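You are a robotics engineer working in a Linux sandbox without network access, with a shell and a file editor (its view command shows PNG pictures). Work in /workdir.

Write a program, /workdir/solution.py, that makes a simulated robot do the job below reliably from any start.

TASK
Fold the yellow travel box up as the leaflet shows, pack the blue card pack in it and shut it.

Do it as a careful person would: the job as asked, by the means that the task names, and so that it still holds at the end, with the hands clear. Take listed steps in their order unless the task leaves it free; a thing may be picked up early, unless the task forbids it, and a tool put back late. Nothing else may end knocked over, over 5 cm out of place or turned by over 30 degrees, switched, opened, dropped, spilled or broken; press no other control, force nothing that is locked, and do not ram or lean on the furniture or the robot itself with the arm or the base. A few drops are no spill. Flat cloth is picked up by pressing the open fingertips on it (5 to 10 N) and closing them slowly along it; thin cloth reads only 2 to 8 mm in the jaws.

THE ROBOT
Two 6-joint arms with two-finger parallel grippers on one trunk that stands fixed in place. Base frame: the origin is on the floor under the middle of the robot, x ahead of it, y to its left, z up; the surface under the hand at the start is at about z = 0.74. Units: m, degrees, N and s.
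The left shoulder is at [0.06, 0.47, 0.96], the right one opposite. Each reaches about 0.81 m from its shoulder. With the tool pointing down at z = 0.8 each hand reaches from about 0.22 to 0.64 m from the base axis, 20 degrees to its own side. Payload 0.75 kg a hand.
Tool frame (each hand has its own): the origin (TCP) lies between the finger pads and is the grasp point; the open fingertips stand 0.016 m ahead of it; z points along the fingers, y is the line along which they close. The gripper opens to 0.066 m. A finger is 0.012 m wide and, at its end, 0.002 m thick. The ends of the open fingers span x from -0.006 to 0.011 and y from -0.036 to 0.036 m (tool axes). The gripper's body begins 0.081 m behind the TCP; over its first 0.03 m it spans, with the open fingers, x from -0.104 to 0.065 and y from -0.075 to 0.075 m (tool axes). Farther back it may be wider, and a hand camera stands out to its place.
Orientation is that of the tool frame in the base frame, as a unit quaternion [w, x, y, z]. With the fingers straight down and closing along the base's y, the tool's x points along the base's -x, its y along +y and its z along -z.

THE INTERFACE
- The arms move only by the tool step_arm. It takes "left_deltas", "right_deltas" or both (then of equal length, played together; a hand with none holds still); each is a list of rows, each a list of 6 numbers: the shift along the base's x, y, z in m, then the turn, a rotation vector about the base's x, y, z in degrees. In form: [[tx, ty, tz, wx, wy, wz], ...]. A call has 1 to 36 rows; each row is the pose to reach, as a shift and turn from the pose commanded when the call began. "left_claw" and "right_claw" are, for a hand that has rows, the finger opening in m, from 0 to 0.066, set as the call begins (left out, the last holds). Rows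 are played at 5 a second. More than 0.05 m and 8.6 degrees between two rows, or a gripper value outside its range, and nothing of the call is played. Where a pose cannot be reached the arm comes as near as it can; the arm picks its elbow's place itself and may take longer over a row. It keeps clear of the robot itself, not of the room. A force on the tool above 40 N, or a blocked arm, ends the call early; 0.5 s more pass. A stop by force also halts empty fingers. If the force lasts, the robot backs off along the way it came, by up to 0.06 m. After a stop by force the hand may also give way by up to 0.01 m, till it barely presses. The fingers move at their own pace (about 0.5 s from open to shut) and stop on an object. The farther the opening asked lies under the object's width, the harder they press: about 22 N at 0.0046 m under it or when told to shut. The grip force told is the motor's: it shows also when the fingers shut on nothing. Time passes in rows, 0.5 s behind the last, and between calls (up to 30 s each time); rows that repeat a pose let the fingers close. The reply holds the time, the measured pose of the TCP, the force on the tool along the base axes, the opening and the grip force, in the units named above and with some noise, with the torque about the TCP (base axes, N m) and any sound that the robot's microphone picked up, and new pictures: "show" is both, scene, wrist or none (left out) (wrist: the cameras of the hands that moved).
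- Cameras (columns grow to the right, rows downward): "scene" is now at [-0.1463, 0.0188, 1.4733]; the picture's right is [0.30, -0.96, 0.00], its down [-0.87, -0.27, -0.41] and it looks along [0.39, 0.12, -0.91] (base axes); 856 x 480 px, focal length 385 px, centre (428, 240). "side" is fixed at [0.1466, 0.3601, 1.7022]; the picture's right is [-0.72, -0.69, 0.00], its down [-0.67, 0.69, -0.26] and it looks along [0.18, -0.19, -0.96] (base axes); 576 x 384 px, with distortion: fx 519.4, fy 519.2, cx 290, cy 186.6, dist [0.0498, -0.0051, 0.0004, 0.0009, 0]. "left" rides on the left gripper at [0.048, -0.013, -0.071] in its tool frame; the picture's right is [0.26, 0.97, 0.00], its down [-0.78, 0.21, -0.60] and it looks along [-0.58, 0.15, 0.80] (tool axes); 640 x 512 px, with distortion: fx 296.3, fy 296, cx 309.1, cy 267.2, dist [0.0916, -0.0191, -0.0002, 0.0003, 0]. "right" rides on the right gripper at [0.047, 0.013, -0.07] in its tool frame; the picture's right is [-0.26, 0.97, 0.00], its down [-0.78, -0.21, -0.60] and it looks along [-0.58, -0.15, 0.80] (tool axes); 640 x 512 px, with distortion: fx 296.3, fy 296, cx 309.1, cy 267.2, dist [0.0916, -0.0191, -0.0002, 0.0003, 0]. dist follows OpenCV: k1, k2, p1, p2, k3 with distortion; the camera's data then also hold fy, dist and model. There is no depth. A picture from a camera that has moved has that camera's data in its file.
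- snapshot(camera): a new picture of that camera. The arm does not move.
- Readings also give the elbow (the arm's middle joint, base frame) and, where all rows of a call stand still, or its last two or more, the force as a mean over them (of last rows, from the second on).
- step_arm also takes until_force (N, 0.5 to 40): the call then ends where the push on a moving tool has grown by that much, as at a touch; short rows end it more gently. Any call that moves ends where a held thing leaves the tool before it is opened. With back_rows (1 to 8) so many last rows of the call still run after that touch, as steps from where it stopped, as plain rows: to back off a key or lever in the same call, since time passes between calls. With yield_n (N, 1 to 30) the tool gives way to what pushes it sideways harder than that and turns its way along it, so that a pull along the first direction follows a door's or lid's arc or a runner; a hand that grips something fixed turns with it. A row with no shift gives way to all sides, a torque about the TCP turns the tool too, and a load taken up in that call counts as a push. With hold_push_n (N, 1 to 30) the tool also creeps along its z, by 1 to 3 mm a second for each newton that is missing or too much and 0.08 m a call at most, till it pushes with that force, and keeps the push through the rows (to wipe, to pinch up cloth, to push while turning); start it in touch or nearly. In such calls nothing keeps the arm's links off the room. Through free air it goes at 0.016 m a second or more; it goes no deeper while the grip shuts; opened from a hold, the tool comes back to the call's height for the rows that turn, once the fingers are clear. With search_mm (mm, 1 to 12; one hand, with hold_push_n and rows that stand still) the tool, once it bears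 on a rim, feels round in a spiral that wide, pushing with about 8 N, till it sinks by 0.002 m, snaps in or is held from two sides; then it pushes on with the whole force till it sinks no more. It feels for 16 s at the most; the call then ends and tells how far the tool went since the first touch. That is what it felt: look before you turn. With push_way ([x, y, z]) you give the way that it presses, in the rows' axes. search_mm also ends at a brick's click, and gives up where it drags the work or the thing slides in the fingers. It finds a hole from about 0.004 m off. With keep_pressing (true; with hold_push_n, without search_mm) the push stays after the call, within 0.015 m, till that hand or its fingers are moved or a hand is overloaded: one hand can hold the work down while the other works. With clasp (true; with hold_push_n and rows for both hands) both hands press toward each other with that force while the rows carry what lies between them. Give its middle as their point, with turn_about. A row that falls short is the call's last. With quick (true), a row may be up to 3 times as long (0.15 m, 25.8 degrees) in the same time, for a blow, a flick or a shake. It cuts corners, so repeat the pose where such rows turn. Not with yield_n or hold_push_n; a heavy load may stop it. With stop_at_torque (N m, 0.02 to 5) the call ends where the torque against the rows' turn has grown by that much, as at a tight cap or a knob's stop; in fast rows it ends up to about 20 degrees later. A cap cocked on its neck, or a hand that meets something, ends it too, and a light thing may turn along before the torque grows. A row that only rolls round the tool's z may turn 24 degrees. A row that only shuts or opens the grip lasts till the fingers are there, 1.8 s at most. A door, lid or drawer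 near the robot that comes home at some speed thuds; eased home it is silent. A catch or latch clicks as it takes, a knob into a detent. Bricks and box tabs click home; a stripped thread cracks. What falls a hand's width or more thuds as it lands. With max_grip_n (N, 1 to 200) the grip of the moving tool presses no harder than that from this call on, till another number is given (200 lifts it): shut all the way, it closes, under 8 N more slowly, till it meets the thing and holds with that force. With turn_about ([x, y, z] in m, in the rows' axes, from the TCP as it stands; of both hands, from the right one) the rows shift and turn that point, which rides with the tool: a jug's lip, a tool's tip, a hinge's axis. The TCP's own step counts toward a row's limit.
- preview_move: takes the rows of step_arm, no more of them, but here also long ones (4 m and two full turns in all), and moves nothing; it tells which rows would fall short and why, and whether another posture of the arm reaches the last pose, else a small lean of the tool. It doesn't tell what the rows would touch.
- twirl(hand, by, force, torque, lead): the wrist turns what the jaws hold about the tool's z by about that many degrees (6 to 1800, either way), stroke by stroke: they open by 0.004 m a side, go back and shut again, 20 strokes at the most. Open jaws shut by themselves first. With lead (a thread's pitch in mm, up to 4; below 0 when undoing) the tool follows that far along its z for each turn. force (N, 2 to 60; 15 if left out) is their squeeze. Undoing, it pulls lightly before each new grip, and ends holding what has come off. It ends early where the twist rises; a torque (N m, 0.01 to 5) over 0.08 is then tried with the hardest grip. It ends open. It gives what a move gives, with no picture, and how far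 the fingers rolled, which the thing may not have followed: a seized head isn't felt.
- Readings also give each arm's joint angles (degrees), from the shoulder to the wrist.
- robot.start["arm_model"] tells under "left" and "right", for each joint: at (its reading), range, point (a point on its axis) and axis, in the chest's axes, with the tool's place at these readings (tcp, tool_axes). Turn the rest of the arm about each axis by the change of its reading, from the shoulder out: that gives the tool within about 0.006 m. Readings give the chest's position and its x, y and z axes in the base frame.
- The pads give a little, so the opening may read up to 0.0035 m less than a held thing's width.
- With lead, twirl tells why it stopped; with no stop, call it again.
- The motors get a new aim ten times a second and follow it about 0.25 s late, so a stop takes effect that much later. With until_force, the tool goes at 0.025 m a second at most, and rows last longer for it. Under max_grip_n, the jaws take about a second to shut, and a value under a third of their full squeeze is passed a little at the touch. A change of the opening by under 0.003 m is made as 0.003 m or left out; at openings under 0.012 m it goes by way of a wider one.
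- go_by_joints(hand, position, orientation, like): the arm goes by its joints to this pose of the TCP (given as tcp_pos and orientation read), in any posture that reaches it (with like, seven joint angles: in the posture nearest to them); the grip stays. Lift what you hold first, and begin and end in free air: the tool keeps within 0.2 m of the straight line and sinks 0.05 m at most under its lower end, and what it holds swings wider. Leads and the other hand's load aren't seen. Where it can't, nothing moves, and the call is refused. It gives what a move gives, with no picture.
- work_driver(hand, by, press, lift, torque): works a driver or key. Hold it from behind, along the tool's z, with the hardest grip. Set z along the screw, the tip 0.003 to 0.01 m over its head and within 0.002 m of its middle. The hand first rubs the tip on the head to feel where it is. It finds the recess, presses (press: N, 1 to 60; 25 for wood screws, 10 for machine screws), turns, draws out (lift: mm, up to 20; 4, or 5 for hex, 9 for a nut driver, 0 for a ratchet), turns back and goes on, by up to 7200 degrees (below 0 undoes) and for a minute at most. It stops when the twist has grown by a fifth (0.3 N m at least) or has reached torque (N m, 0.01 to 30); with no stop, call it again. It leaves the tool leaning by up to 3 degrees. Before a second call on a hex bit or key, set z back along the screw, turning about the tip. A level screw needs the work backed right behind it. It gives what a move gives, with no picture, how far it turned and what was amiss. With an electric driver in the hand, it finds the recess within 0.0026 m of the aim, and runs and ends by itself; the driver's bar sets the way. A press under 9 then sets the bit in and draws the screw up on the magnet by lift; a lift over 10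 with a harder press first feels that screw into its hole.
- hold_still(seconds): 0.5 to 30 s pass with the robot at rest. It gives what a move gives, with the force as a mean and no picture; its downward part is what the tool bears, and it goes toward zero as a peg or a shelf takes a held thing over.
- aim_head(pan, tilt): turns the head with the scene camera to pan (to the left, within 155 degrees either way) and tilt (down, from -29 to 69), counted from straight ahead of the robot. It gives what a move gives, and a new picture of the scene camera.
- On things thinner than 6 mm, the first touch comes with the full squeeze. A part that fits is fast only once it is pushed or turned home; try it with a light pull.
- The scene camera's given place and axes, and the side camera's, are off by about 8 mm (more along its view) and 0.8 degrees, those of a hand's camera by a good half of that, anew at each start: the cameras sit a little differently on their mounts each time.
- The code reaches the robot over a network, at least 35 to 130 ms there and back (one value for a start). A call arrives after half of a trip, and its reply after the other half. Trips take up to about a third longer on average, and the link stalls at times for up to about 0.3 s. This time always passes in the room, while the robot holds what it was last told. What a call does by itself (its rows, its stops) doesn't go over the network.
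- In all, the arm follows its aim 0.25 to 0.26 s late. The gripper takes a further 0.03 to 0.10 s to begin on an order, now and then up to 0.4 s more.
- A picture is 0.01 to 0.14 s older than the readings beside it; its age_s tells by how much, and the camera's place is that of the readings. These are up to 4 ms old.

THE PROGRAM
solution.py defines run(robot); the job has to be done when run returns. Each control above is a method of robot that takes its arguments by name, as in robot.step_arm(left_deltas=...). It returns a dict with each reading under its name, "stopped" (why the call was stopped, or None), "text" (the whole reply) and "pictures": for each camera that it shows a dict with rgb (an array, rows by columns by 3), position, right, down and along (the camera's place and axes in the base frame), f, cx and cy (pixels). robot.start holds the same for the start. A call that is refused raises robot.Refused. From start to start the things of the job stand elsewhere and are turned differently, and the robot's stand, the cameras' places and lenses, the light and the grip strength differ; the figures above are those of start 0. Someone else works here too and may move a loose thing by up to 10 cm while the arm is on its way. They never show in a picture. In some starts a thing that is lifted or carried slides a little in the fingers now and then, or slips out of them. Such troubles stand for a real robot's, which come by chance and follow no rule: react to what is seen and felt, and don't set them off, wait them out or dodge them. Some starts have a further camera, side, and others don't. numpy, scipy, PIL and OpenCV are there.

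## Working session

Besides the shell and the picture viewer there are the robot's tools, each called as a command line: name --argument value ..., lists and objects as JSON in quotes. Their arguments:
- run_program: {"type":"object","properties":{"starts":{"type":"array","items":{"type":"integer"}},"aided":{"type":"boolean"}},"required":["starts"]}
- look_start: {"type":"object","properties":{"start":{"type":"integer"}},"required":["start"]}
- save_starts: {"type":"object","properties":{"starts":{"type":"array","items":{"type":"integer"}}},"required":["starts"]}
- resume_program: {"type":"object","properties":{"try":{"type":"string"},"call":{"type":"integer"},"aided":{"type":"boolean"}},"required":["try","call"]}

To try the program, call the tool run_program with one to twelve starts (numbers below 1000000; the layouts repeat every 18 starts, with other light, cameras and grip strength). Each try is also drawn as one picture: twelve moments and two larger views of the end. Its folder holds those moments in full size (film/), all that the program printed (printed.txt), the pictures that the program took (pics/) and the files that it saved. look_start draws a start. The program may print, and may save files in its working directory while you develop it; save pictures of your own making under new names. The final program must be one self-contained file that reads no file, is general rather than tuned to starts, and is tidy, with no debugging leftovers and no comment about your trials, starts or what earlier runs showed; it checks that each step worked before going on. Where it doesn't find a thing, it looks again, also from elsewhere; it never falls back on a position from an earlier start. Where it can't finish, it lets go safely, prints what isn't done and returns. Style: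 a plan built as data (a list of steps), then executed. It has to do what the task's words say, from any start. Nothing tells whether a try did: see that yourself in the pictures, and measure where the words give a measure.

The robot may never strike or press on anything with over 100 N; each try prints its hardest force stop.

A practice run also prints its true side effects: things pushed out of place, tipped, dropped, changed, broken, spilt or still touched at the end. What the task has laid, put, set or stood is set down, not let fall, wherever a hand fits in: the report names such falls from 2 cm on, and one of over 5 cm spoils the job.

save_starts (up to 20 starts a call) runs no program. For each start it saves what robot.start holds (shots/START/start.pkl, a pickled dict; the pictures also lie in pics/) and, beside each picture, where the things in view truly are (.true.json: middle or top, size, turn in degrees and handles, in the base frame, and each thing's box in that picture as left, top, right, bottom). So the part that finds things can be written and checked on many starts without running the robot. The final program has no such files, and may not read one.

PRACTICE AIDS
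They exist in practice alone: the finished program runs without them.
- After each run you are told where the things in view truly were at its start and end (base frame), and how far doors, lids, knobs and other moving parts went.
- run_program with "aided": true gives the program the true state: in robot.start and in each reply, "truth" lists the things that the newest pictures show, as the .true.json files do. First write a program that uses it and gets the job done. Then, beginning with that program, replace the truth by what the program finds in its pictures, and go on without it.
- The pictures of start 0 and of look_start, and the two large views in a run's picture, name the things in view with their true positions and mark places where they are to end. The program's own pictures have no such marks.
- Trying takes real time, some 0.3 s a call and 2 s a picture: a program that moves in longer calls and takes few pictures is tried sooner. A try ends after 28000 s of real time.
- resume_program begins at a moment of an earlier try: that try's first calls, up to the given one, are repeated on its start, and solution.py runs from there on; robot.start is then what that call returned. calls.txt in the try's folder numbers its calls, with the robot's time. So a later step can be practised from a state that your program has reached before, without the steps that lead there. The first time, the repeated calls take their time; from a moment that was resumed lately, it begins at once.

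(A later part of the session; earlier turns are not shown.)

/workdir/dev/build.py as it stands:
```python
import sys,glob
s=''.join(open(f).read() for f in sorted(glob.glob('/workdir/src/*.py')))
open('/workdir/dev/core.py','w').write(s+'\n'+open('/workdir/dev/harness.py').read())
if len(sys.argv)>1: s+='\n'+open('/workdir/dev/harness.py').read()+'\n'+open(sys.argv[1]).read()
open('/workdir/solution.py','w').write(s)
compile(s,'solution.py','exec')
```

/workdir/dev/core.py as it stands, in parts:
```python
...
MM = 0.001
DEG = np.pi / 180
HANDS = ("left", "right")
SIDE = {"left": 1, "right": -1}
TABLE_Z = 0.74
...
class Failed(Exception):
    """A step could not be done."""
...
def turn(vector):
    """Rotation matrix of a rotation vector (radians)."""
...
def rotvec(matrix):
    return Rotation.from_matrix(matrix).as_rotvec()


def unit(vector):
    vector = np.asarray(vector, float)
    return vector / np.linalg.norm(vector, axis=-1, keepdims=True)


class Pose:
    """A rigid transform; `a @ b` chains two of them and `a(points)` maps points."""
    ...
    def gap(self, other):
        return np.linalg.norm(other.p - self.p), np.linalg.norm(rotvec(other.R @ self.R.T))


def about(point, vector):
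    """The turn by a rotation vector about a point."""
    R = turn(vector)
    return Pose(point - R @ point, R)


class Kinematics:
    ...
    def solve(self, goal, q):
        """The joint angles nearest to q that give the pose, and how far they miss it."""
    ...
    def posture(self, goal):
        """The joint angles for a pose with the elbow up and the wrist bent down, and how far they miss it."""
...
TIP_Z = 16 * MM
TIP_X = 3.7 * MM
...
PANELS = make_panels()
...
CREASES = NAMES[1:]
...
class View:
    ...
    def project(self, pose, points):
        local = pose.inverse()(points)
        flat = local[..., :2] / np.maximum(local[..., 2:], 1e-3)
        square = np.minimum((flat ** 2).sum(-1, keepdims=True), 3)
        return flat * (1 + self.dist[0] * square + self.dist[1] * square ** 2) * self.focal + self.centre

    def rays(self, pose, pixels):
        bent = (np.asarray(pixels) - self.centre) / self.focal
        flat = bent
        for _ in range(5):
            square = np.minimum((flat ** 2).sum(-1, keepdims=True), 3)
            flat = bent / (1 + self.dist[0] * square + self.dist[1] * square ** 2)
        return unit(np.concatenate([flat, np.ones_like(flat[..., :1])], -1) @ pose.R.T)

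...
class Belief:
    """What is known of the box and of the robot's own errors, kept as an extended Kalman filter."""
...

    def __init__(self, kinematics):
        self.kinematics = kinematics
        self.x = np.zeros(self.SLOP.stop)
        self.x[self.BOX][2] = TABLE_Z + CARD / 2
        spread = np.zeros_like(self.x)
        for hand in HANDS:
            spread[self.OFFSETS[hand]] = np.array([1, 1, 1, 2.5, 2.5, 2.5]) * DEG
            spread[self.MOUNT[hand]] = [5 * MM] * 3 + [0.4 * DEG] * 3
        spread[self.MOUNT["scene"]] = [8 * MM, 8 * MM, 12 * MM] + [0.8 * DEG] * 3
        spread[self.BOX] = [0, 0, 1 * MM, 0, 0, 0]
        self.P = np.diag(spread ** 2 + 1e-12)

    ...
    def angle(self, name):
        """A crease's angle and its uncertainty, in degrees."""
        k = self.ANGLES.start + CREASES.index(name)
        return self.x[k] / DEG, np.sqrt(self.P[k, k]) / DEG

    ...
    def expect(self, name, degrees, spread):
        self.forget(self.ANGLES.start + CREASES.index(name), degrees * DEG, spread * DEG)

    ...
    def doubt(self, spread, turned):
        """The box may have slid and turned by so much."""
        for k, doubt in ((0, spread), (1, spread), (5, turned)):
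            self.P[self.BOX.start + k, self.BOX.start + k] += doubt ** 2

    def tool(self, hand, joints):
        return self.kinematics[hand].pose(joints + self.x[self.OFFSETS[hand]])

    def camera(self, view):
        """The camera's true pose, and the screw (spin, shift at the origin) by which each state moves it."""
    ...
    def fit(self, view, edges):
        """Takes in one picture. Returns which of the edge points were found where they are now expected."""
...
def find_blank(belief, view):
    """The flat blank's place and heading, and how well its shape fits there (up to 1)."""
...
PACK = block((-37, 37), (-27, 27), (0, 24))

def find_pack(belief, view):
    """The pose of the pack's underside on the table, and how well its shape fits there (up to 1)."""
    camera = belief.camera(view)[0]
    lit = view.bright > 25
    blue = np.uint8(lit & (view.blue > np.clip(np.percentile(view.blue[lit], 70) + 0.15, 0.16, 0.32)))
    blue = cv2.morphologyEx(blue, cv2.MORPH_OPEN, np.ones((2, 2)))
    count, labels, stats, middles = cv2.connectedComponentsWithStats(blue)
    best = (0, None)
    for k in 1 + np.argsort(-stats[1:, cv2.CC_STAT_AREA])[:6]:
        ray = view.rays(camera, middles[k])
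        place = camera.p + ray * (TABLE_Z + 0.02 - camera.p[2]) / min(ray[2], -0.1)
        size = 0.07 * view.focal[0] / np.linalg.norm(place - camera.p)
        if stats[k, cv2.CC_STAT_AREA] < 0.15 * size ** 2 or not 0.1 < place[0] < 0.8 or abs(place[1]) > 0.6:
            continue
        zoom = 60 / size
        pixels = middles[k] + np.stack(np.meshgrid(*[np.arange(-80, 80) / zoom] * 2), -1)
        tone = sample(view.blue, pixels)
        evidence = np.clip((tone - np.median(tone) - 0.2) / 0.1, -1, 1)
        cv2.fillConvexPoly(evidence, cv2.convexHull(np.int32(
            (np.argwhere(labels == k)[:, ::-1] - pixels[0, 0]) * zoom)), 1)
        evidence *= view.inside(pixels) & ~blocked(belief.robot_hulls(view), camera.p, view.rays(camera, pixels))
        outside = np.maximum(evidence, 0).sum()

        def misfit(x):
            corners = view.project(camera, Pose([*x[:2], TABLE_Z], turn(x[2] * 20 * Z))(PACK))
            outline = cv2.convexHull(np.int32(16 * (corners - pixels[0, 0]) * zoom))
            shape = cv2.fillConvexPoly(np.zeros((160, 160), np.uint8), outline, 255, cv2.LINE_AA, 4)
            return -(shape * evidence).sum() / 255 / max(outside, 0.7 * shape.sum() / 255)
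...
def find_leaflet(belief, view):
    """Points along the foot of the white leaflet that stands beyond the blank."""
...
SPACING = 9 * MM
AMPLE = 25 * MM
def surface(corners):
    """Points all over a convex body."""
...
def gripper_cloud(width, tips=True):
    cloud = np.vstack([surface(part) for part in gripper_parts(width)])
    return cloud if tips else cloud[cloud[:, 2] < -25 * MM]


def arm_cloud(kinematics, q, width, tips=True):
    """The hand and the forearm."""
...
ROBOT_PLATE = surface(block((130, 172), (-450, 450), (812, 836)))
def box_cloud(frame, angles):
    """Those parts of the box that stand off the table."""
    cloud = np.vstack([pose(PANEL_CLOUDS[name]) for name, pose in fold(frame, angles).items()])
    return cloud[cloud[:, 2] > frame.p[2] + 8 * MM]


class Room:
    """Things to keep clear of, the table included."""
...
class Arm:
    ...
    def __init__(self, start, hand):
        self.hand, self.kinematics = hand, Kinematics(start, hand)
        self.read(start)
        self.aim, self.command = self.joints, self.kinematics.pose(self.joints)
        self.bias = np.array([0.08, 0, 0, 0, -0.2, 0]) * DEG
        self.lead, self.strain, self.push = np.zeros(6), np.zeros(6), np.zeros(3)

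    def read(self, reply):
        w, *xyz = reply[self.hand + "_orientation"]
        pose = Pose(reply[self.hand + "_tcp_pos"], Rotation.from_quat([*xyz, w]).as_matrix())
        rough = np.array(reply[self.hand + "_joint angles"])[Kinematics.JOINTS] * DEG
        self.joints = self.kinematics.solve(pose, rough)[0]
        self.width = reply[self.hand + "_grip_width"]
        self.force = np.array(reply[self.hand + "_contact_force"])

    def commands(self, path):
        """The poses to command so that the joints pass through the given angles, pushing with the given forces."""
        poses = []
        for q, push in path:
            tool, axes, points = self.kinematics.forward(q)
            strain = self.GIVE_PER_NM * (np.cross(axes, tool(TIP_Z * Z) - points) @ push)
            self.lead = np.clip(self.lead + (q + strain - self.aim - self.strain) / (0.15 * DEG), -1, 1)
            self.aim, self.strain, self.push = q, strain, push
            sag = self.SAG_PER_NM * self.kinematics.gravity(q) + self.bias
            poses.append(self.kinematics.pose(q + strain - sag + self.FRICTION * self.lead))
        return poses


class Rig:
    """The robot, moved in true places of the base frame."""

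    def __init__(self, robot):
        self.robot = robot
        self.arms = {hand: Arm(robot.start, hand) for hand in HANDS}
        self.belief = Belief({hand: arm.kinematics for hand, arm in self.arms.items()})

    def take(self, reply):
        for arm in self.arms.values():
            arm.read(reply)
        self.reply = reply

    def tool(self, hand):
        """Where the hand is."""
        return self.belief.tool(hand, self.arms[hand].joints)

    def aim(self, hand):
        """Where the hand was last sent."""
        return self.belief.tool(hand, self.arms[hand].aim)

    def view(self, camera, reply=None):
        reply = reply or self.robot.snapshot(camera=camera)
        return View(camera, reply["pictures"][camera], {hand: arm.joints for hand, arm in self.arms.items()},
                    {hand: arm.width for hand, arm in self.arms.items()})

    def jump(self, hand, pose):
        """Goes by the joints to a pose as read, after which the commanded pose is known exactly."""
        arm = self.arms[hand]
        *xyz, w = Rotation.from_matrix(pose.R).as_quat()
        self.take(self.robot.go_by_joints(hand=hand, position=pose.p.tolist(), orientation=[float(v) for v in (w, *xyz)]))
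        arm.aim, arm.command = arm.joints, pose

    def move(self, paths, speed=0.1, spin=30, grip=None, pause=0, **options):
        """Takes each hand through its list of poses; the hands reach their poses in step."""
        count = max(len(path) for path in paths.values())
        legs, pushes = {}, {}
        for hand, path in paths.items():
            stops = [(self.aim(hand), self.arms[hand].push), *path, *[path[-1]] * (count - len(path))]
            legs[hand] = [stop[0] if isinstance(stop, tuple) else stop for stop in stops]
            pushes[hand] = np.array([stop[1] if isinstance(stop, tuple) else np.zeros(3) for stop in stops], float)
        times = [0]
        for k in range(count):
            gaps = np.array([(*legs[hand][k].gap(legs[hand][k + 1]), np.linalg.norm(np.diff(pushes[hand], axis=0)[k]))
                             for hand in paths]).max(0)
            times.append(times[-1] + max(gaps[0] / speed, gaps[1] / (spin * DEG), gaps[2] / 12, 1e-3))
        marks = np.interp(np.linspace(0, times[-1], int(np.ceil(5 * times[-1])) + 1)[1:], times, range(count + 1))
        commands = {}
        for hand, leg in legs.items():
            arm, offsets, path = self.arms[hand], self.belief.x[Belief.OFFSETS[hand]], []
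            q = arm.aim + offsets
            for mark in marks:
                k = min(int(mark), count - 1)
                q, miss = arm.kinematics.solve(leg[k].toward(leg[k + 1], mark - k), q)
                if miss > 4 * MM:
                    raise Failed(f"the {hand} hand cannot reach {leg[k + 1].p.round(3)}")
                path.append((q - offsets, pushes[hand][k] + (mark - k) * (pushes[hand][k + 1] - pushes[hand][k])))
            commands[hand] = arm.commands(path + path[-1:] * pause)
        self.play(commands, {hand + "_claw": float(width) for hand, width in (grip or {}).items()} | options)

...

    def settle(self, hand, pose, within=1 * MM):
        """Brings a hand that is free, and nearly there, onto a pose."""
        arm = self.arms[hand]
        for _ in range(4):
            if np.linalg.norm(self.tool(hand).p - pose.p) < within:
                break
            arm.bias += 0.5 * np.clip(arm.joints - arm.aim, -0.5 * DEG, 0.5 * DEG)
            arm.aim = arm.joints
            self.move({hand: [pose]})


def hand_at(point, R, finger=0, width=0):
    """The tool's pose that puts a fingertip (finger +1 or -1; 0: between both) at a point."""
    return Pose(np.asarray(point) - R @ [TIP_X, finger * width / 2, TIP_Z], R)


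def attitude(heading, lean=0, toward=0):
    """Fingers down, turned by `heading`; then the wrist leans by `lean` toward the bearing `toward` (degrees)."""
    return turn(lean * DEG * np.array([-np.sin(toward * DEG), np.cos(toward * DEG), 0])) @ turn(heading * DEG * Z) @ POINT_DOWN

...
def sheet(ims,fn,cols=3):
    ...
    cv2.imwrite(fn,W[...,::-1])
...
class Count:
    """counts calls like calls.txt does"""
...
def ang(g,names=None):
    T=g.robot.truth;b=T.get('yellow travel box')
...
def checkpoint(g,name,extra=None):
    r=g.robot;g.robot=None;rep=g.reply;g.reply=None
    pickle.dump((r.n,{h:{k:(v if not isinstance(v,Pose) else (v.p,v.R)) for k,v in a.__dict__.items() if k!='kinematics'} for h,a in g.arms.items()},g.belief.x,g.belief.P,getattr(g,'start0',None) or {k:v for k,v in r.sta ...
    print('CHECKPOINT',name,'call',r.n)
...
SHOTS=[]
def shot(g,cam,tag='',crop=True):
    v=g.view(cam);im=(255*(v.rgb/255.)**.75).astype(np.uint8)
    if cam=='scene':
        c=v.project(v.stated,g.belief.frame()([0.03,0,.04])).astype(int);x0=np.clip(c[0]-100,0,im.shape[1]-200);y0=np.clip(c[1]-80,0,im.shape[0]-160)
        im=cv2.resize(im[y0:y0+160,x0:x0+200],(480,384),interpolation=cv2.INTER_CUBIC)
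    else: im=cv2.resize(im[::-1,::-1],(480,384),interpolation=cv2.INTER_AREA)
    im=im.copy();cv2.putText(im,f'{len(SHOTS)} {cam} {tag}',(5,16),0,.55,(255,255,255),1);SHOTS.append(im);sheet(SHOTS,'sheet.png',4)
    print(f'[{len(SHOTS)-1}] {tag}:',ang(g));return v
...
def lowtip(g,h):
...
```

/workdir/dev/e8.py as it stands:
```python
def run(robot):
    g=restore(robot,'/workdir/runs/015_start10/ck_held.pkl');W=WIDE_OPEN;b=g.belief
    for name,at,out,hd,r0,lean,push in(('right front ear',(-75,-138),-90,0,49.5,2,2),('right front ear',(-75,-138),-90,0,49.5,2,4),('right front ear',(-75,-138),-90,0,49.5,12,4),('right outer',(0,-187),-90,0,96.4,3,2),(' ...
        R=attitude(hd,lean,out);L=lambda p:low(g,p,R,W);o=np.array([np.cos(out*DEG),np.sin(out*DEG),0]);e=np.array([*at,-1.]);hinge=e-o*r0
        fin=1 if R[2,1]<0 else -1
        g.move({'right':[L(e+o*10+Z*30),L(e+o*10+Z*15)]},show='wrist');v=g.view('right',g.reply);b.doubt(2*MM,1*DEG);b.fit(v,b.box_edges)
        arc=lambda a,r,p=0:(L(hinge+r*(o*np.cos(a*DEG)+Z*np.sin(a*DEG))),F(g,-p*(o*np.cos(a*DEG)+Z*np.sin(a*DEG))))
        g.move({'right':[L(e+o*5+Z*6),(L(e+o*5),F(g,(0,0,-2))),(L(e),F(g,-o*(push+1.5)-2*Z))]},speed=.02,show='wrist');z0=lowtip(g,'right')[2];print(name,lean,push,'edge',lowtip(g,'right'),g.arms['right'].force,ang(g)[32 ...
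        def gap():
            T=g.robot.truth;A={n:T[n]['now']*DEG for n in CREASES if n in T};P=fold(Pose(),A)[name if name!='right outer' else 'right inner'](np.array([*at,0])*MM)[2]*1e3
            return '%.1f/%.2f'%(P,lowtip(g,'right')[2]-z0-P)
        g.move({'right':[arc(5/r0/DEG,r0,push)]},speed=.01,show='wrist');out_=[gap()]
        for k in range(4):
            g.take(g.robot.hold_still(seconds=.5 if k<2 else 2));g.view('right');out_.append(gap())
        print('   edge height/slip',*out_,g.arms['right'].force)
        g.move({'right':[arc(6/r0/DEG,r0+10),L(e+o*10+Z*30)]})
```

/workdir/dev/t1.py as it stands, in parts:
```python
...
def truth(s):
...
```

View /workdir/pics/t.png

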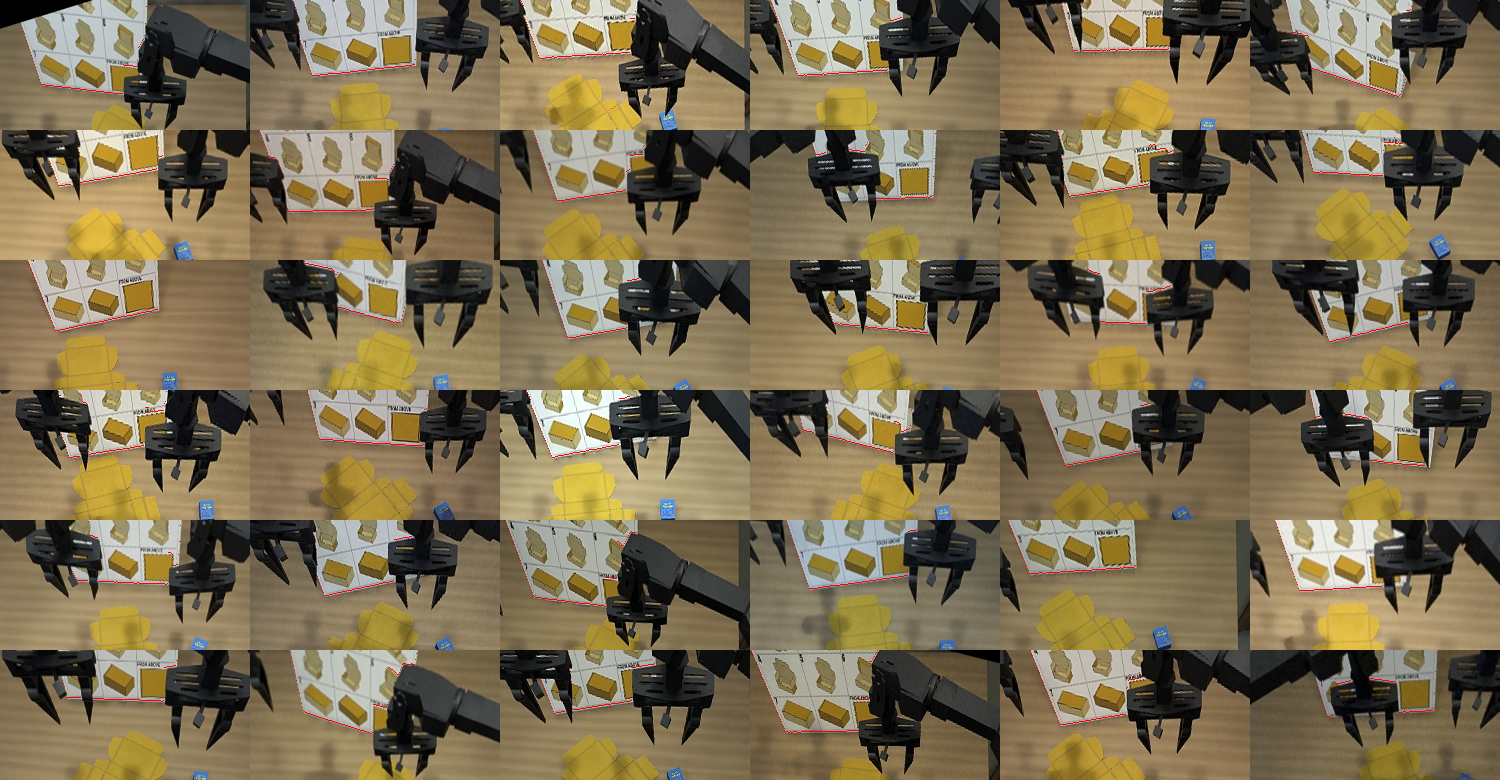

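```bash
cd /workdir && python3 - <<'E'
s=open('src/35_things.py').read()
a=s.index('    lit = view.bright > 25');b=s.index('        zoom = 60 / size')
s=s[:a]+'''    best = (0, None)
    for patch in blue_patches(view):
        middle = patch.mean(0)
        ray = view.rays(camera, middle)
        place = camera.p + ray * (TABLE_Z + 0.02 - camera.p[2]) / min(ray[2], -0.1)
        size = 0.07 * view.focal[0] / np.linalg.norm(place - camera.p)
        if not 0.15 < len(patch) / size ** 2 < 2 or not 0.1 < place[0] < 0.8 or abs(place[1]) > 0.6:
            continue
'''+s[b:]
s=s.replace('middles[k]','middle').replace('''cv2.convexHull(np.int32(
            (np.argwhere(labels == k)[:, ::-1] - pixels[0, 0]) * zoom)), 1)''','''cv2.convexHull(np.int32((patch - pixels[0, 0]) * zoom)), 1)''')
s=s.replace('''def find_pack(''','''def blue_patches(view):
    """The pixels of the largest blue patches, by ever stricter measures of blue."""
    for least in (0.03, 0.16, 0.3):
        blue = cv2.morphologyEx(np.uint8((view.blue > least) & (view.bright > 25)), cv2.MORPH_OPEN, np.ones((3, 3)))
        _, labels, stats, _ = cv2.connectedComponentsWithStats(blue)
        for k in 1 + np.argsort(-stats[1:, cv2.CC_STAT_AREA])[:8]:
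            if np.percentile(view.blue[labels == k], 90) > 0.2:
                yield np.argwhere(labels == k)[:, ::-1]


def find_pack(''')
s=s.replace('''        cv2.fillConvexPoly(evidence, cv2.convexHull(np.int32((patch - pixels[0, 0]) * zoom)), 1)
''','''        _, labels = cv2.connectedComponents(np.uint8(evidence > 0))
        cells = np.argwhere(labels == 1 + np.bincount(labels.ravel(), minlength=2)[1:].argmax())
        if len(cells) < 500:
            continue
        cv2.fillConvexPoly(evidence, cv2.convexHull(np.int32(cells[:, ::-1])), 1)
''')
open('src/35_things.py','w').write(s)

s=open('src/40_motion.py').read()
a=s.index('    def move(self, paths');b=s.index('    def settle(')
s=s[:a]+'''    def joints(self, hand):
        """The true angles that the joints were last sent to."""
        return self.arms[hand].aim + self.belief.x[Belief.OFFSETS[hand]]

    def move(self, paths, speed=0.1, spin=30, **options):
        """Takes each hand, in step, through its list of poses, each with the force to push there if any."""
        count = max(len(path) for path in paths.values())
        legs, pushes = {}, {}
        for hand, path in paths.items():
            stops = [(self.aim(hand), self.arms[hand].push), *path, *[path[-1]] * (count - len(path))]
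            legs[hand] = [stop[0] if isinstance(stop, tuple) else stop for stop in stops]
            pushes[hand] = np.array([stop[1] if isinstance(stop, tuple) else np.zeros(3) for stop in stops], float)
        spans = [[max(*(legs[hand][k].gap(legs[hand][k + 1]) / np.array([speed, spin * DEG])),
                      np.linalg.norm(pushes[hand][k + 1] - pushes[hand][k]) / 12) for k in range(count)]
                 for hand in paths]
        rows = {hand: [] for hand in paths}
        for hand, leg in legs.items():
            q = self.joints(hand)
            for k, share in row_marks(np.max(spans, 0)):
                q, miss = self.arms[hand].kinematics.solve(leg[k].toward(leg[k + 1], share), q)
                if miss > 4 * MM:
                    raise Failed(f"the {hand} hand cannot reach {leg[k + 1].p.round(3)}")
                rows[hand].append((q, pushes[hand][k] + share * (pushes[hand][k + 1] - pushes[hand][k])))
        self.follow(rows, **options)

    def swing(self, hand, route, **options):
        """Takes a free hand through closely spaced joint angles."""
        poses = [self.arms[hand].kinematics.pose(q) for q in route]
        spans = [max(*(a.gap(b) / np.array([0.18, 36 * DEG])), np.abs(step).max() / (45 * DEG))
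                 for a, b, step in zip(poses, poses[1:], np.diff(route, axis=0))]
        rows = [(route[k] + share * (route[k + 1] - route[k]), np.zeros(3)) for k, share in row_marks(spans)]
        self.follow({hand: rows}, **options)

    def follow(self, rows, grip=None, pause=0, **options):
        commands = {}
        for hand, path in rows.items():
            path = [(q - self.belief.x[Belief.OFFSETS[hand]], push) for q, push in path + path[-1:] * pause]
            commands[hand] = self.arms[hand].commands(path)
        options |= {hand + "_claw": float(width) for hand, width in (grip or {}).items()}
        total = len(next(iter(commands.values())))
        for first in range(0, total, 36):
            call = {name: value for name, value in options.items() if name != "show" or first + 36 >= total}
            for hand, poses in commands.items():
                arm, part = self.arms[hand], poses[first:first + 36]
                call[hand + "_deltas"] = [[*(pose.p - arm.command.p).tolist(),
                                           *(rotvec(pose.R @ arm.command.R.T) / DEG).tolist()] for pose in part]
                arm.command = part[-1]
            self.take(self.robot.step_arm(**call))
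            if self.reply["stopped"]:
                for arm in self.arms.values():
                    arm.anchor()
                raise Failed("a move was stopped: " + str(self.reply["stopped"]))

'''+s[b:]
s=s.replace('''    def commands(self, path):''','''    def anchor(self):
        """Takes the measured pose as the commanded one."""
        self.aim, self.command = self.joints, self.kinematics.pose(self.joints)
        self.lead, self.strain, self.push = np.zeros(6), np.zeros(6), np.zeros(3)

    def commands(self, path):''').replace('''        self.aim, self.command = self.joints, self.kinematics.pose(self.joints)
        self.bias = np.array([0.08, 0, 0, 0, -0.2, 0]) * DEG
        self.lead, self.strain, self.push = np.zeros(6), np.zeros(6), np.zeros(3)
''','''        self.anchor()
        self.bias = np.array([0.08, 0, 0, 0, -0.2, 0]) * DEG
''').replace("        arm.aim, arm.command = arm.joints, pose\n","        arm.anchor()\n        arm.command = pose\n")
s=s.replace('''class Rig:''','''def row_marks(spans):
    """For legs that take so many seconds: each row's leg, and how far along it the row lies."""
    times = np.r_[0, np.cumsum(np.maximum(spans, 1e-3))]
    marks = np.interp(np.linspace(0, times[-1], int(np.ceil(5 * times[-1])) + 1)[1:], times, range(len(times)))
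    legs = np.minimum(marks.astype(int), len(spans) - 1)
    return list(zip(legs, marks - legs))


class Rig:''')
s+='''

def raised(pose, height):
    return Pose(pose.p + height * Z, pose.R)


def drawn_back(pose, length):
    return Pose(pose.p - length * pose.R[:, 2], pose.R)


def other(hand):
    return HANDS[1 - HANDS.index(hand)]
'''
open('src/40_motion.py','w').write(s)
E
cat > src/45_bench.py <<'E'


# ---------------------------------------------------------------- working at the table

def parking(hand):
    return Pose([0.3, 0.36 * SIDE[hand], 0.96], attitude(-30 * SIDE[hand]))


def pressing_attitudes(hand):
    """Ways to stand a hand on its fingertips, each with a cost."""
    side = SIDE[hand]
    leans = [(0, 0)] + list(product((15, 30, 45), (90, 55, 125, 160)))
    return [(lean * 0.08 * MM + abs(heading + 45) * 0.01 * MM, attitude(heading * side, lean, toward * side))
            for (lean, toward), heading in product(leans, range(-180, 180, 45))]


class Bench(Rig):
    """The robot with what it knows of the things on the table."""

    def __init__(self, robot):
        super().__init__(robot)
        self.pack, self.leaflet, self.holder = None, np.zeros((0, 3)), None

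    def body(self, hand):
        return arm_cloud(self.arms[hand].kinematics, self.joints(hand), self.arms[hand].width)

    def surroundings(self):
        heights = np.arange(0, 0.25, SPACING)[:, None, None]
        leaflet = (self.leaflet + heights * [0.15, 0, 1]).reshape(-1, 3)
        return np.vstack([ROBOT_PLATE, leaflet] + ([self.pack(surface(PACK))] if self.pack else []))

    def box(self, changes=None):
        """The box's cloud, with some creases at other angles (degrees) than now."""
        angles = self.belief.angles() | {name: angle * DEG for name, angle in (changes or {}).items()}
        return box_cloud(self.belief.frame(), angles)

    def track(self, hand, poses):
        """The joint angles along a list of poses, and the least ease on the way."""
        kinematics = self.arms[hand].kinematics
        q, miss = kinematics.posture(poses[0])
        route = [q]
        for pose in poses[1:]:
            q, more = kinematics.solve(pose, q)
            route, miss = route + [q], max(miss, more)
        return route, min(map(kinematics.ease, route)) if miss < 0.5 * MM else -1

    def choose(self, hand, ways, width, room, least=6 * MM):
        """Of ways (cost, poses, result), the result of the one that is best in reach and in the clear."""
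        best, choice = -np.inf, None
        for cost, poses, result in sorted(ways, key=lambda way: way[0]):
            if AMPLE - cost <= best:
                break
            clear = min(room.clearance(pose(gripper_cloud(round(width, 2), False))) for pose in poses)
            if clear < least or clear - cost <= best:
                continue
            route, ease = self.track(hand, poses)
            if ease < 0:
                continue
            clear = min(room.clearance(arm_cloud(self.arms[hand].kinematics, q, width, False)) for q in route)
            score = clear - cost - 0.6 * MM * max(0, 15 - ease / DEG)
            if clear >= least and score > best:
                best, choice, self.chosen = score, result, (clear, cost, ease / DEG)
        if choice is None:
            raise Failed(f"the {hand} hand has no room to work")
        return choice

    def travel(self, hand, pose, width=None, **options):
        """Takes a free hand to a pose by a clear way."""
        arm = self.arms[hand]
        widest = arm.width if width is None else max(width, arm.width)
        room = Room(self.surroundings(), self.box(), self.body(other(hand)))
        start, (goal, miss) = self.joints(hand), arm.kinematics.posture(pose)
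        if miss > 2 * MM:
            raise Failed(f"the {hand} hand cannot reach {pose.p.round(3)}")

        def clearance(q):
            return room.clearance(arm_cloud(arm.kinematics, q, widest))

        def exits(q):
            here = arm.kinematics.pose(q)
            ways = [[], [drawn_back(here, 0.05)], [raised(here, 0.06)], [raised(here, 0.13)]]
            ways += [[first, Pose(first.p + [-0.02, 0.1 * SIDE[hand], 0.03], first.R)] for first in ways[1] + ways[2]]
            ways += [way + [parking(hand)] for way in ways[:4]]
            tracks = [[q] + [arm.kinematics.posture(stop)[0] for stop in way] for way in ways]
            return [track for track in tracks if np.abs(np.diff(track[:2], axis=0)).sum() < 3 or len(track) == 2]

        def length(stops):
            return (np.abs(np.diff(stops, axis=0)) * [3, 3, 3, 1, 1, 1]).max(1).sum() + 0.05 * len(stops)

        @lru_cache
        def leg(a, b):
            steps = np.linspace(a, b, 2 + int(length([a, b]) / (6 * DEG)))
            return steps, min(map(clearance, steps))

        enough = min(18 * MM, clearance(start) - 2 * MM, clearance(goal) - 2 * MM)
        best = (-np.inf, None)
        for stops in sorted((a + b[::-1] for a, b in product(exits(start), exits(goal))), key=length):
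            legs = [leg(tuple(a), tuple(b)) for a, b in zip(stops, stops[1:])]
            clear = min(clear for _, clear in legs)
            if clear > best[0]:
                best = (clear, np.vstack([steps for steps, _ in legs]))
            if clear >= enough:
                break
        if best[0] < min(enough, 7 * MM):
            raise Failed(f"the {hand} hand has no clear way")
        self.swing(hand, best[1], grip=None if width is None else {hand: width}, **options)

    def on_box(self, pose, force=(0, 0, 0)):
        """A stop given in the box's frame."""
        frame = self.belief.frame()
        return frame @ pose, frame.R @ force

    def picture(self, camera):
        fresh = camera in self.reply.get("pictures", {})
        return self.view(camera, self.reply if fresh else None)

    def look(self, camera, slid=2 * MM):
        view = self.picture(camera)
        self.belief.doubt(slid, slid / 0.12)
        return self.belief.fit(view, self.belief.box_edges)

    def let_go(self):
        """Lifts the hand that holds the box down."""
        hand, self.holder = self.holder, None
        if hand:
            here = self.aim(hand)
            self.move({hand: [raised(here, 2 * MM), drawn_back(raised(here, 12 * MM), 15 * MM)]}, speed=0.06)

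    def park(self, hand):
        if self.holder == hand:
            self.let_go()
        if self.aim(hand).gap(parking(hand))[0] > 0.03:
            self.travel(hand, parking(hand))

    def hold(self, hand, *clouds, force=12, us=(-15, -30, 0)):
        """Presses the box's floor down with one hand, clear of the given clouds."""
        room = Room(self.surroundings(), self.box(), *clouds)
        if self.holder == hand and room.clearance(arm_cloud(self.arms[hand].kinematics, self.joints(hand), 0, False)) > 14 * MM:
            return
        self.let_go()
        frame, ways = self.belief.frame(), []
        for (k, u), v, (cost, R) in product(enumerate(us), (45, 65, 25, 0), pressing_attitudes(hand)):
            spot = hand_at(np.array([u, v * SIDE[hand], 1]) * MM, R)
            ways.append((cost + k * MM + abs(v - 45) * 0.05 * MM, [frame @ spot], spot))
        spot = self.choose(hand, ways, 0, room)
        if Room(self.body(other(hand))).clearance((frame @ spot)(gripper_cloud(0))) < AMPLE:
            self.park(other(hand))
        self.travel(hand, frame @ drawn_back(spot, 30 * MM), 0, show="wrist")
        self.look(hand)
        self.move({hand: [self.on_box(drawn_back(spot, 5 * MM)), self.on_box(spot, -force * Z)]}, speed=0.04)
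        self.holder = hand
E
cat > src/50_job.py <<'E'


# ---------------------------------------------------------------- the job

WORK_SPOT = np.array([0.37, 0.04])
PACK_SPOT = np.array([0.36, -0.25])


def bearing(degrees):
    return np.array([np.cos(degrees * DEG), np.sin(degrees * DEG), 0])


def against_edge(point, tangent, along, flip, back):
    """The pose that lays the inner face of the open hand's outer finger on an edge, `back` from the fingertip."""
    outward = unit(np.cross(along, tangent))
    R = np.array([flip * np.cross(outward, along), flip * outward, along]).T
    return Pose(point - R @ [TIP_X, flip * (WIDE_OPEN / 2 + 0.09 * back), TIP_Z - back], R)


@dataclass
class Flap:
    """A flap to be lifted by an edge. The tables go by its crease's angle."""
    crease: str
    edge: tuple
    out: float
    torque: float
    lean: dict
    back: dict
    squeeze: dict

    def stop(self, angle, flip, lean=None, shift=(0, 0, 0), back=None):
        """The hand's pose and push with the edge swung up by an angle."""
        def table(values):
            return np.interp(angle, list(values), list(values.values()))

        panel, out = PANELS[self.crease], bearing(self.out)
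        swing = about(panel.pivot, panel.axis * angle * DEG)
        edge = np.array([*self.edge, 0]) * MM
        lean = (table(self.lean) if lean is None else lean) * DEG
        pose = against_edge(swing(edge) + shift, swing.R @ np.cross(Z, out), -np.sin(lean) * out - np.cos(lean) * Z,
                            flip, (table(self.back) if back is None else back) * MM)
        lever = np.linalg.norm(np.cross(panel.axis, edge - panel.pivot))
        return pose, swing.R @ (self.torque / lever * min(1, 0.25 + angle / 16) * Z - table(self.squeeze) * out)


class Folder(Bench):
    def survey(self):
        for hand in HANDS:
            self.jump(hand, parking(hand))
        self.take(self.robot.aim_head(pan=5, tilt=55))
        view = self.picture("scene")
        score, x, y, yaw = find_blank(self.belief, view)
        self.belief.place(x, y, yaw, 20 * MM, 2 * DEG)
        self.belief.fit(view, self.belief.box_edges)
        self.pack = find_pack(self.belief, view)[1]
        self.leaflet = find_leaflet(self.belief, view)

    def calibrate_roughly(self):
        for hand in HANDS:
            side, frame = SIDE[hand], self.belief.frame()
            spots = [hand_at(frame.p + [0.03, side * away, 0.15], attitude(-20 * side, lean, 100 * side))
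                     for away, lean in ((0.05, 10), (0.1, 20), (0.15, 30), (0.2, 35))]
            room = Room(self.surroundings(), self.body(other(hand)))
            self.travel(hand, self.choose(hand, [(k * MM, [spot], spot) for k, spot in enumerate(spots)], WIDE_OPEN, room),
                        WIDE_OPEN, show="wrist")
            view = self.picture(hand)
            self.belief.fit(view, self.belief.finger_edges)
            self.belief.fit(view, self.belief.box_edges)
            self.park(hand)
        view = self.picture("scene")
        self.pack = find_pack(self.belief, view)[1]
        self.leaflet = find_leaflet(self.belief, view)

    def calibrate(self):
        for hand in HANDS:
            side = SIDE[hand]
            for point, R in (((-10, 130, 70), attitude(-90 * side, 25, 80 * side)), ((40, 120, 60), attitude(0, 35, 80 * side)),
                             ((0, 130, 70), attitude(-170 * side, 10, 90 * side))):
                self.travel(hand, self.belief.frame() @ hand_at(np.array(point) * [1, side, 1] * MM, R), WIDE_OPEN, show="wrist")
                self.look(hand, 0)

    def clear_pack(self):
        hand = "right"
        for _ in range(3):
            if self.pack.p[1] < PACK_SPOT[1] + 0.02:
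                return
            R = attitude(30, 10, -90)
            self.travel(hand, hand_at(self.pack.p + 0.09 * Z, R), WIDE_OPEN, show="wrist")
            self.pack = find_pack(self.belief, self.picture(hand))[1]
            start, end = (hand_at([*place[:2], TABLE_Z + 24 * MM], R) for place in (self.pack.p, PACK_SPOT))
            self.move({hand: [raised(start, 0.03), raised(start, 6 * MM)]}, grip={hand: 0})
            pull = 2 * unit(end.p - start.p) - 6 * Z
            self.move({hand: [(start, -6 * Z), (start, pull), (end, pull), (end, -4 * Z)]}, speed=0.06)
            self.move({hand: [raised(end, 0.01), raised(end, 0.07)]})
            self.move({hand: [raised(end, 0.09)]}, grip={hand: WIDE_OPEN}, pause=2, show="wrist")
            self.pack = find_pack(self.belief, self.picture(hand))[1]

    def drag_box(self, x, spots):
        for _ in range(3):
            frame = self.belief.frame()
            goal = Pose([x, WORK_SPOT[1], frame.p[2]])
            shift, turned = frame.gap(goal)
            if shift < 15 * MM and turned < 5 * DEG:
                return
            self.let_go()
            frames, grips = [frame.toward(goal, share) for share in (0, 0.5, 1)], {}
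            room = Room(self.surroundings(), *[box_cloud(each, self.belief.angles()) for each in frames])
            for hand in HANDS:
                ways = []
                for (k, (u, v)), (cost, R) in product(enumerate(spots), pressing_attitudes(hand)):
                    grip = hand_at(np.array([u, v * SIDE[hand], 1]) * MM, R)
                    ways.append((cost + k * 2 * MM, [each @ grip for each in frames], grip))
                grips[hand] = self.choose(hand, ways, 0, room)
                self.travel(hand, raised(frame @ grips[hand], 0.04), 0, show="wrist")
                self.look(hand)
            frame = self.belief.frame()
            frames = [frame.toward(goal, share) for share in np.linspace(0, 1, 5)]
            self.move({hand: [raised(frame @ grip, 5 * MM), (frame @ grip, -6 * Z)] for hand, grip in grips.items()}, speed=0.04)
            paths = {}
            for hand, grip in grips.items():
                pull = 2 * unit((goal @ grip).p - (frame @ grip).p) - 6 * Z
                paths[hand] = [(each @ grip, pull) for each in frames] + [(goal @ grip, -6 * Z)]
            self.move(paths, speed=0.05, spin=15)
            ends = [self.tool(hand)(TIP_Z * Z + TIP_X * X) for hand in HANDS]
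            self.move({hand: [raised(self.aim(hand), 4 * MM), raised(self.aim(hand), 0.07)] for hand in HANDS}, show="wrist")
            self.belief.place(*goal.p[:2], 0, 10 * MM, 4 * DEG)
            for hand in HANDS:
                self.look(hand, 0)

    def plan_lift(self, hand, flaps, angles):
        """Picks the flap and the way round for the hand, and has the other hand hold the box clear of its path."""
        frame, ways = self.belief.frame(), []
        for cost, flap, flip in flaps:
            poses = [frame @ stop[0] for stop in [flap.stop(0, flip, lean=4)] + [flap.stop(angle, flip) for angle in angles]]
            ways.append((cost, poses, (flap, flip, poses)))
        flap, flip, poses = self.choose(hand, ways, WIDE_OPEN, Room(self.surroundings()))
        swept = [arm_cloud(self.arms[hand].kinematics, q, WIDE_OPEN) for q in self.track(hand, poses)[0]]
        self.hold(other(hand), *swept, *[self.box({flap.crease: angle}) for angle in angles])
        return flap, flip

    def scoop(self, hand, flap, flip):
        """Works a fingertip under the flap's edge: a first small lift by friction leaves a gap there."""
        out = bearing(flap.out) * MM

        def stop(lean, away, height, push=0, down=0):
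            pose = flap.stop(0, flip, lean, away * out + (height - 1) * MM * Z, 0)[0]
            return self.on_box(pose, -push * out / MM - down * Z)

        self.travel(hand, stop(4, 10, 25)[0], WIDE_OPEN, show="wrist")
        self.look(hand)
        self.move({hand: [stop(4, 5, 6), stop(4, 5, 0, 0, 2), stop(4, 0, 0, 5.5, 2)]}, speed=0.02)
        self.note("edge")
        self.move({hand: [stop(4, 0, 6, 4.5, -1)]}, speed=0.01)
        self.note("nudged")
        self.move({hand: [stop(4, 1, 6), stop(4, 6, 6)]}, speed=0.01)
        self.note("dropped")
        self.move({hand: [stop(14, 6, 4), stop(14, 5, 0, 0, 2), stop(14, -2, 0, 6, 2)]}, speed=0.02)
        self.note("under")

    def note(self, tag):
        pass


def wing_flap(side):
    return Flap("back", (172, 120.5 * side), 90 * side, 0.19, lean={0: 14, 12: 38, 30: 45}, back={30: 2.5, 70: 15},
                squeeze={3: 4, 15: 2, 45: 1.5, 70: 0})


def front_flap(v):
    return Flap("front", (-102, v), 180, 0.19, lean={0: 14, 20: 22, 50: 15, 85: 0}, back={35: 2.5, 80: 14},
                squeeze={25: 5, 50: 2, 70: 0})


def side_flap(hand):
    return Flap(hand + " outer", (0, 187.5 * SIDE[hand]), 90 * SIDE[hand], 0.12, lean={0: 14, 15: 25, 50: 20, 85: 5},
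                back={35: 2.5, 80: 14}, squeeze={10: 4, 30: 2, 60: 0})
E
cat >> dev/harness.py <<'E'
# ---- job harness
VIEWS=[]
def pack_state(g):
    enc=lambda v:('POSE',v.p,v.R) if isinstance(v,Pose) else v
    return dict(n=g.robot.n,arms={h:{k:enc(v) for k,v in a.__dict__.items() if k!='kinematics'} for h,a in g.arms.items()},x=g.belief.x.copy(),P=g.belief.P.copy(),
      own={k:enc(v) for k,v in g.__dict__.items() if k not in('robot','arms','belief','reply')},start={k:v for k,v in g.robot.start.items() if k not in('pictures','truth')})
def unpack_state(g,d):
    dec=lambda v:Pose(*v[1:]) if isinstance(v,tuple) and len(v)==3 and isinstance(v[0],str) and v[0]=='POSE' else v
    g.belief.x,g.belief.P=d['x'].copy(),d['P'].copy()
    for h,a in d['arms'].items():
        for k,v in a.items(): setattr(g.arms[h],k,dec(v))
    for k,v in d['own'].items(): setattr(g,k,dec(v))
class Dev(Folder):
    verbose=True
    def view(s,camera,reply=None):
        reply=reply or s.robot.snapshot(camera=camera);v=super().view(camera,reply)
        if not getattr(s.robot,'dry',0):
            os.makedirs('views',exist_ok=True);pickle.dump(dict(camera=camera,picture=reply['pictures'][camera],state=pack_state(s),truth=s.robot.truth),open(f'views/{s.robot.n:03d}_{camera}.pkl','wb'))
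        return v
    def ck(s,name):
        if getattr(s.robot,'dry',0): return
        pickle.dump(pack_state(s),open(f'ck_{name}.pkl','wb'));print('CK',name,'call',s.robot.n)
    def choose(s,hand,*a,**k):
        r=super().choose(hand,*a,**k)
        if s.verbose:
            t=''
            if isinstance(r,Pose):
                z=-r.R[:,2];t='tip %s lean %.0f to %.0f cube %.0f'%((r([TIP_X,0,TIP_Z])*1e3).round(),np.arccos(min(1,z[2]))/DEG,np.arctan2(z[1],z[0])/DEG,np.arctan2(r.R[1,0],r.R[0,0])/DEG)
            print('  chose',hand,'clear %.0f cost %.1f ease %.0f'%(s.chosen[0]*1e3,s.chosen[1]*1e3,s.chosen[2]),t)
        return r
    def truths(s):
        "true angles into the belief"
        for n in CREASES:
            t=s.robot.truth.get(TRUE.get(n,n))
            if t: s.belief.expect(n,t['now'],1.5)
    def note(s,tag,cam=None):
        if getattr(s.robot,'dry',0): return
        h=other(s.holder) if s.holder else 'left';v=s.view(cam or h);a=s.arms[h];f=s.belief.frame().R.T@a.force
        print(f'[{len(SHOTS)}] {tag}: tip',lowtip(s,h).round(1),'f',f.round(),'w %.0f'%(a.width*1e3),ang(s))
        im=(255*(v.rgb/255.)**.7).astype(np.uint8)
        if v.camera=='scene':
            c=v.project(v.stated,s.belief.frame()([0.02,0,.06])).astype(int);x0=np.clip(c[0]-100,0,im.shape[1]-200);y0=np.clip(c[1]-80,0,im.shape[0]-160);im=cv2.resize(im[y0:y0+160,x0:x0+200],(400,320),interpolation=cv2.INTER_CUBIC)
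        else: im=cv2.resize(im[::-1,::-1],(400,320),interpolation=cv2.INTER_AREA)
        im=im.copy();cv2.putText(im,f'{len(SHOTS)} {tag}',(5,16),0,.55,(255,255,255),1);SHOTS.append(im);sheet(SHOTS,'sheet.png',4)
TRUE={'tuck':'tuck flap'}
def begin(robot,path=None):
    if getattr(robot,'dry',0): return robot.rig
    if path is None:
        g=Dev(Count(robot));g.robot.g=g;g.reply=robot.start;return g
    d=pickle.load(open('/workdir/runs/'+path,'rb'));c=Count(robot,d['n']);c.start=d['start'];g=Dev(c);c.g=g;unpack_state(g,d);g.reply={};return g
def load_view(fn):
    d=pickle.load(open(fn,'rb'))
    class R: start=d['state']['start'];n=0;truth=d['truth'];dry=1
    g=Dev(R);unpack_state(g,d['state']);return g,g.view(d['camera'],{'pictures':{d['camera']:d['picture']}})
E
python3 - <<'E'
import json
d=json.load(open('/workdir/shots/10/pics/000_scene.true.json'));d=d if isinstance(d,list) else d['things']
print([t['name'].replace('yellow travel box ','').replace(' wall','').replace(' lid','') for t in d])
E
cat > dev/dry.py <<'E'
"""dry run: python3 dev/dry.py devfile layouts..."""
import sys,json;sys.path.insert(0,'/workdir/dev')
from core import *
import core
class DryRobot:
    dry=1;n=0;truth={};rows=0
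class Dry(Dev):
    def follow(s,rows,grip=None,pause=0,**o):
        for h,w in (grip or {}).items(): s.arms[h].width=w
        n=len(next(iter(rows.values())));s.robot.rows+=n+pause+3;s.robot.n+=1;worst=1
        for k in range(n):
            for h,p in rows.items():
                a=s.arms[h];old=a.kinematics.pose(a.aim);a.aim=a.joints=p[k][0];a.push=p[k][1];g=old.gap(a.kinematics.pose(a.aim))
                if g[0]>.046 or g[1]>8*DEG: print('   BIG ROW',g)
                if a.aim[4]<8*DEG: s.warn(f'{h} wrist straight')
            if k%2==0 or k==n-1:
                for h in rows:
                    b=s.body(h);c=cKDTree(s.body(other(h))).query(b,distance_upper_bound=.03)[0].min()
                    if c<.012: s.warn(f'hands {c*1e3:.0f}')
                    c=cKDTree(ROBOT_PLATE).query(b,distance_upper_bound=.03)[0].min()
                    if c<.012: s.warn(f'plate {h} {c*1e3:.0f}')
        s.reply={}
    warned=None
    def warn(s,t):
        k=(s.robot.n,t.split()[0])
        if k!=s.warned: print('   WARN call',s.robot.n,t)
        s.warned=k
    def jump(s,h,pose): a=s.arms[h];a.joints=a.kinematics.posture(pose)[0];a.anchor()
    def picture(s,c): return None
    def look(s,*a,**k): pass
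    def truths(s): pass
    def survey(s):
        for h in HANDS: s.jump(h,parking(h))
    def calibrate_roughly(s):
        f=s.belief.fit;s.belief.fit=lambda *a:None;L=s.leaflet;core.find_leaflet=lambda *a:L;super().calibrate_roughly()
def make(n):
    st=pickle.load(open(f'/workdir/shots/{n}/start.pkl','rb'));r=DryRobot();r.start=st;g=r.rig=Dry(r);b=g.belief
    d=json.load(open(f'/workdir/shots/{n}/pics/000_scene.true.json'));d=d if isinstance(d,list) else d['things'];T={t['name']:t for t in d}
    t=T['yellow travel box'];b.place(*t['centre'][:2],(t['yaw']+90)*DEG,.001,.01);t=T['blue card pack'];g.pack=Pose([*t['centre'][:2],TABLE_Z],turn((t['yaw']+90)*DEG*Z))
    g.leaflet=FL(b,Rig.view(g,'scene',st));g.reply={}
    def fp(*a):
        p=g.aim('right').p
        return 1,(Pose([*PACK_SPOT,TABLE_Z],g.pack.R) if np.linalg.norm(p[:2]-PACK_SPOT)<.02 else g.pack)
    core.find_pack=fp
    return r
FL=find_leaflet
if __name__=='__main__':
    ns=dict(core.__dict__);exec(open(sys.argv[1]).read(),ns)
    for n in sys.argv[2:]:
        r=make(int(n));t=time.time();print('== layout',n)
        if len(sys.argv)>4: r.rig.verbose=False
        try: ns['run'](r)
        except Failed as e:
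            import traceback;print('   FAILED',e,[f.name for f in traceback.extract_tb(e.__traceback__)][1:])
        print('   calls',r.n,'robot time %.0f cpu %.0f'%(r.rows/5,time.time()-t))
E
cat > dev/f1.py <<'E'
def lift(g,h,flaps,angles,notes):
    flap,flip=g.plan_lift(h,flaps,angles);g.ck('held_'+flap.crease.replace(' ','_'));g.scoop(h,flap,flip);last=0
    for a in notes:
        g.move({h:[g.on_box(*flap.stop(x,flip)) for x in np.linspace(last,a,5)[1:]]},speed=.015 if a<=15 else .04,spin=20);g.note(f'{a}');last=a
    return flap,flip
def run(robot):
    g=begin(robot);g.survey();g.calibrate_roughly();g.clear_pack();print('pack',g.pack.p*1e3)
    near=g.leaflet[np.abs(g.leaflet[:,1]-WORK_SPOT[1])<.12];x=min(WORK_SPOT[0],near[:,0].min()-.275)
    g.drag_box(x,[(0,150),(0,115),(140,95)]);g.calibrate();print(g.belief.frame().p*1e3,g.belief.x[35]/DEG,ang(g));g.ck('placed')
    h='left';flap,flip=lift(g,h,[(0,wing_flap(1),1),(.003,wing_flap(1),-1)],[0,12,30,50,70,90],[5,15,40,70,90])
    g.move({h:[g.on_box(flap.stop(x,flip)[0]) for x in (80,70,60)]},speed=.04);g.note('released')
    g.move({h:[drawn_back(g.aim(h),.05)]});g.note('away','scene');g.truths();g.ck('back')
E
python3 dev/build.py && python3 dev/t5.py | awk '{print $1,$2}' | tr '\n' ' ' && python3 dev/dry.py dev/f1.py 10 5
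```

```text
['yellow travel box', 'blue card pack', 'inside', 'left outer', 'left front ear', 'left top', 'left inner', 'front', 'left back ear', 'back', 'right front ear', 'left wing', 'right inner', 'right top', 'right outer', 'lid']
0 0.97 1 0.96 2 0.99 3 0.98 4 0.97 5 0.98 6 0.98 7 0.97 8 0.94 9 0.96 10 0.97 11 0.98 12 0.96 13 0.97 14 0.99 15 0.94 16 0.94 17 0.99 100 0.96 101 0.98 102 0.95 103 0.96 104 0.95 105 0.94 106 0.96 107 0.99 108 0.96 109 0.97 110 0.97 111 0.97 112 0.96 113 0.99 114 0.94 115 0.97 116 0.95 117 0.94 left 0 right 0 == layout 10
  chose left clear 25 cost 0.0 ease 50 tip [428. 218. 891.] lean 10 to 100 cube 160
  chose right clear 25 cost 2.0 ease 32 tip [428.  18. 891.] lean 30 to -100 cube -163
pack [ 360. -250.  740.]
  chose left clear 25 cost 0.0 ease 23 tip [  0. 150.   1.] lean 0 to -180 cube 135
  chose right clear 25 cost 1.2 ease 10 tip [   0. -150.    1.] lean 15 to -125 cube -135
[370.   40.  740.8] 0.0 
  chose left clear 25 cost 0.0 ease 5 
  chose right clear 25 cost 2.1 ease 23 tip [-15. -45.   1.] lean 15 to -160 cube -46
   calls 35 robot time 86 cpu 4
== layout 5
  chose left clear 25 cost 0.0 ease 40 tip [282. 222. 891.] lean 10 to 100 cube 160
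  chose right clear 25 cost 1.0 ease 34 tip [282.  72. 891.] lean 20 to -100 cube -162
pack [ 360. -250.  740.]
  chose left clear 25 cost 1.2 ease 21 tip [  0. 150.   1.] lean 15 to 55 cube 135
  chose right clear 25 cost 4.0 ease 15 tip [140. -95.   1.] lean 0 to -180 cube -135
[257.   40.  740.8] 0.0 
  chose left clear 25 cost 0.0 ease 24 
  chose right clear 8 cost 1.4 ease 25 tip [-15. -45.   1.] lean 0 to -180 cube -0
   WARN call 23 plate right 11
   calls 35 robot time 86 cpu 3
```

```bash
cd /workdir && python3 dev/build.py dev/f1.py
```

```text
(no output)
```

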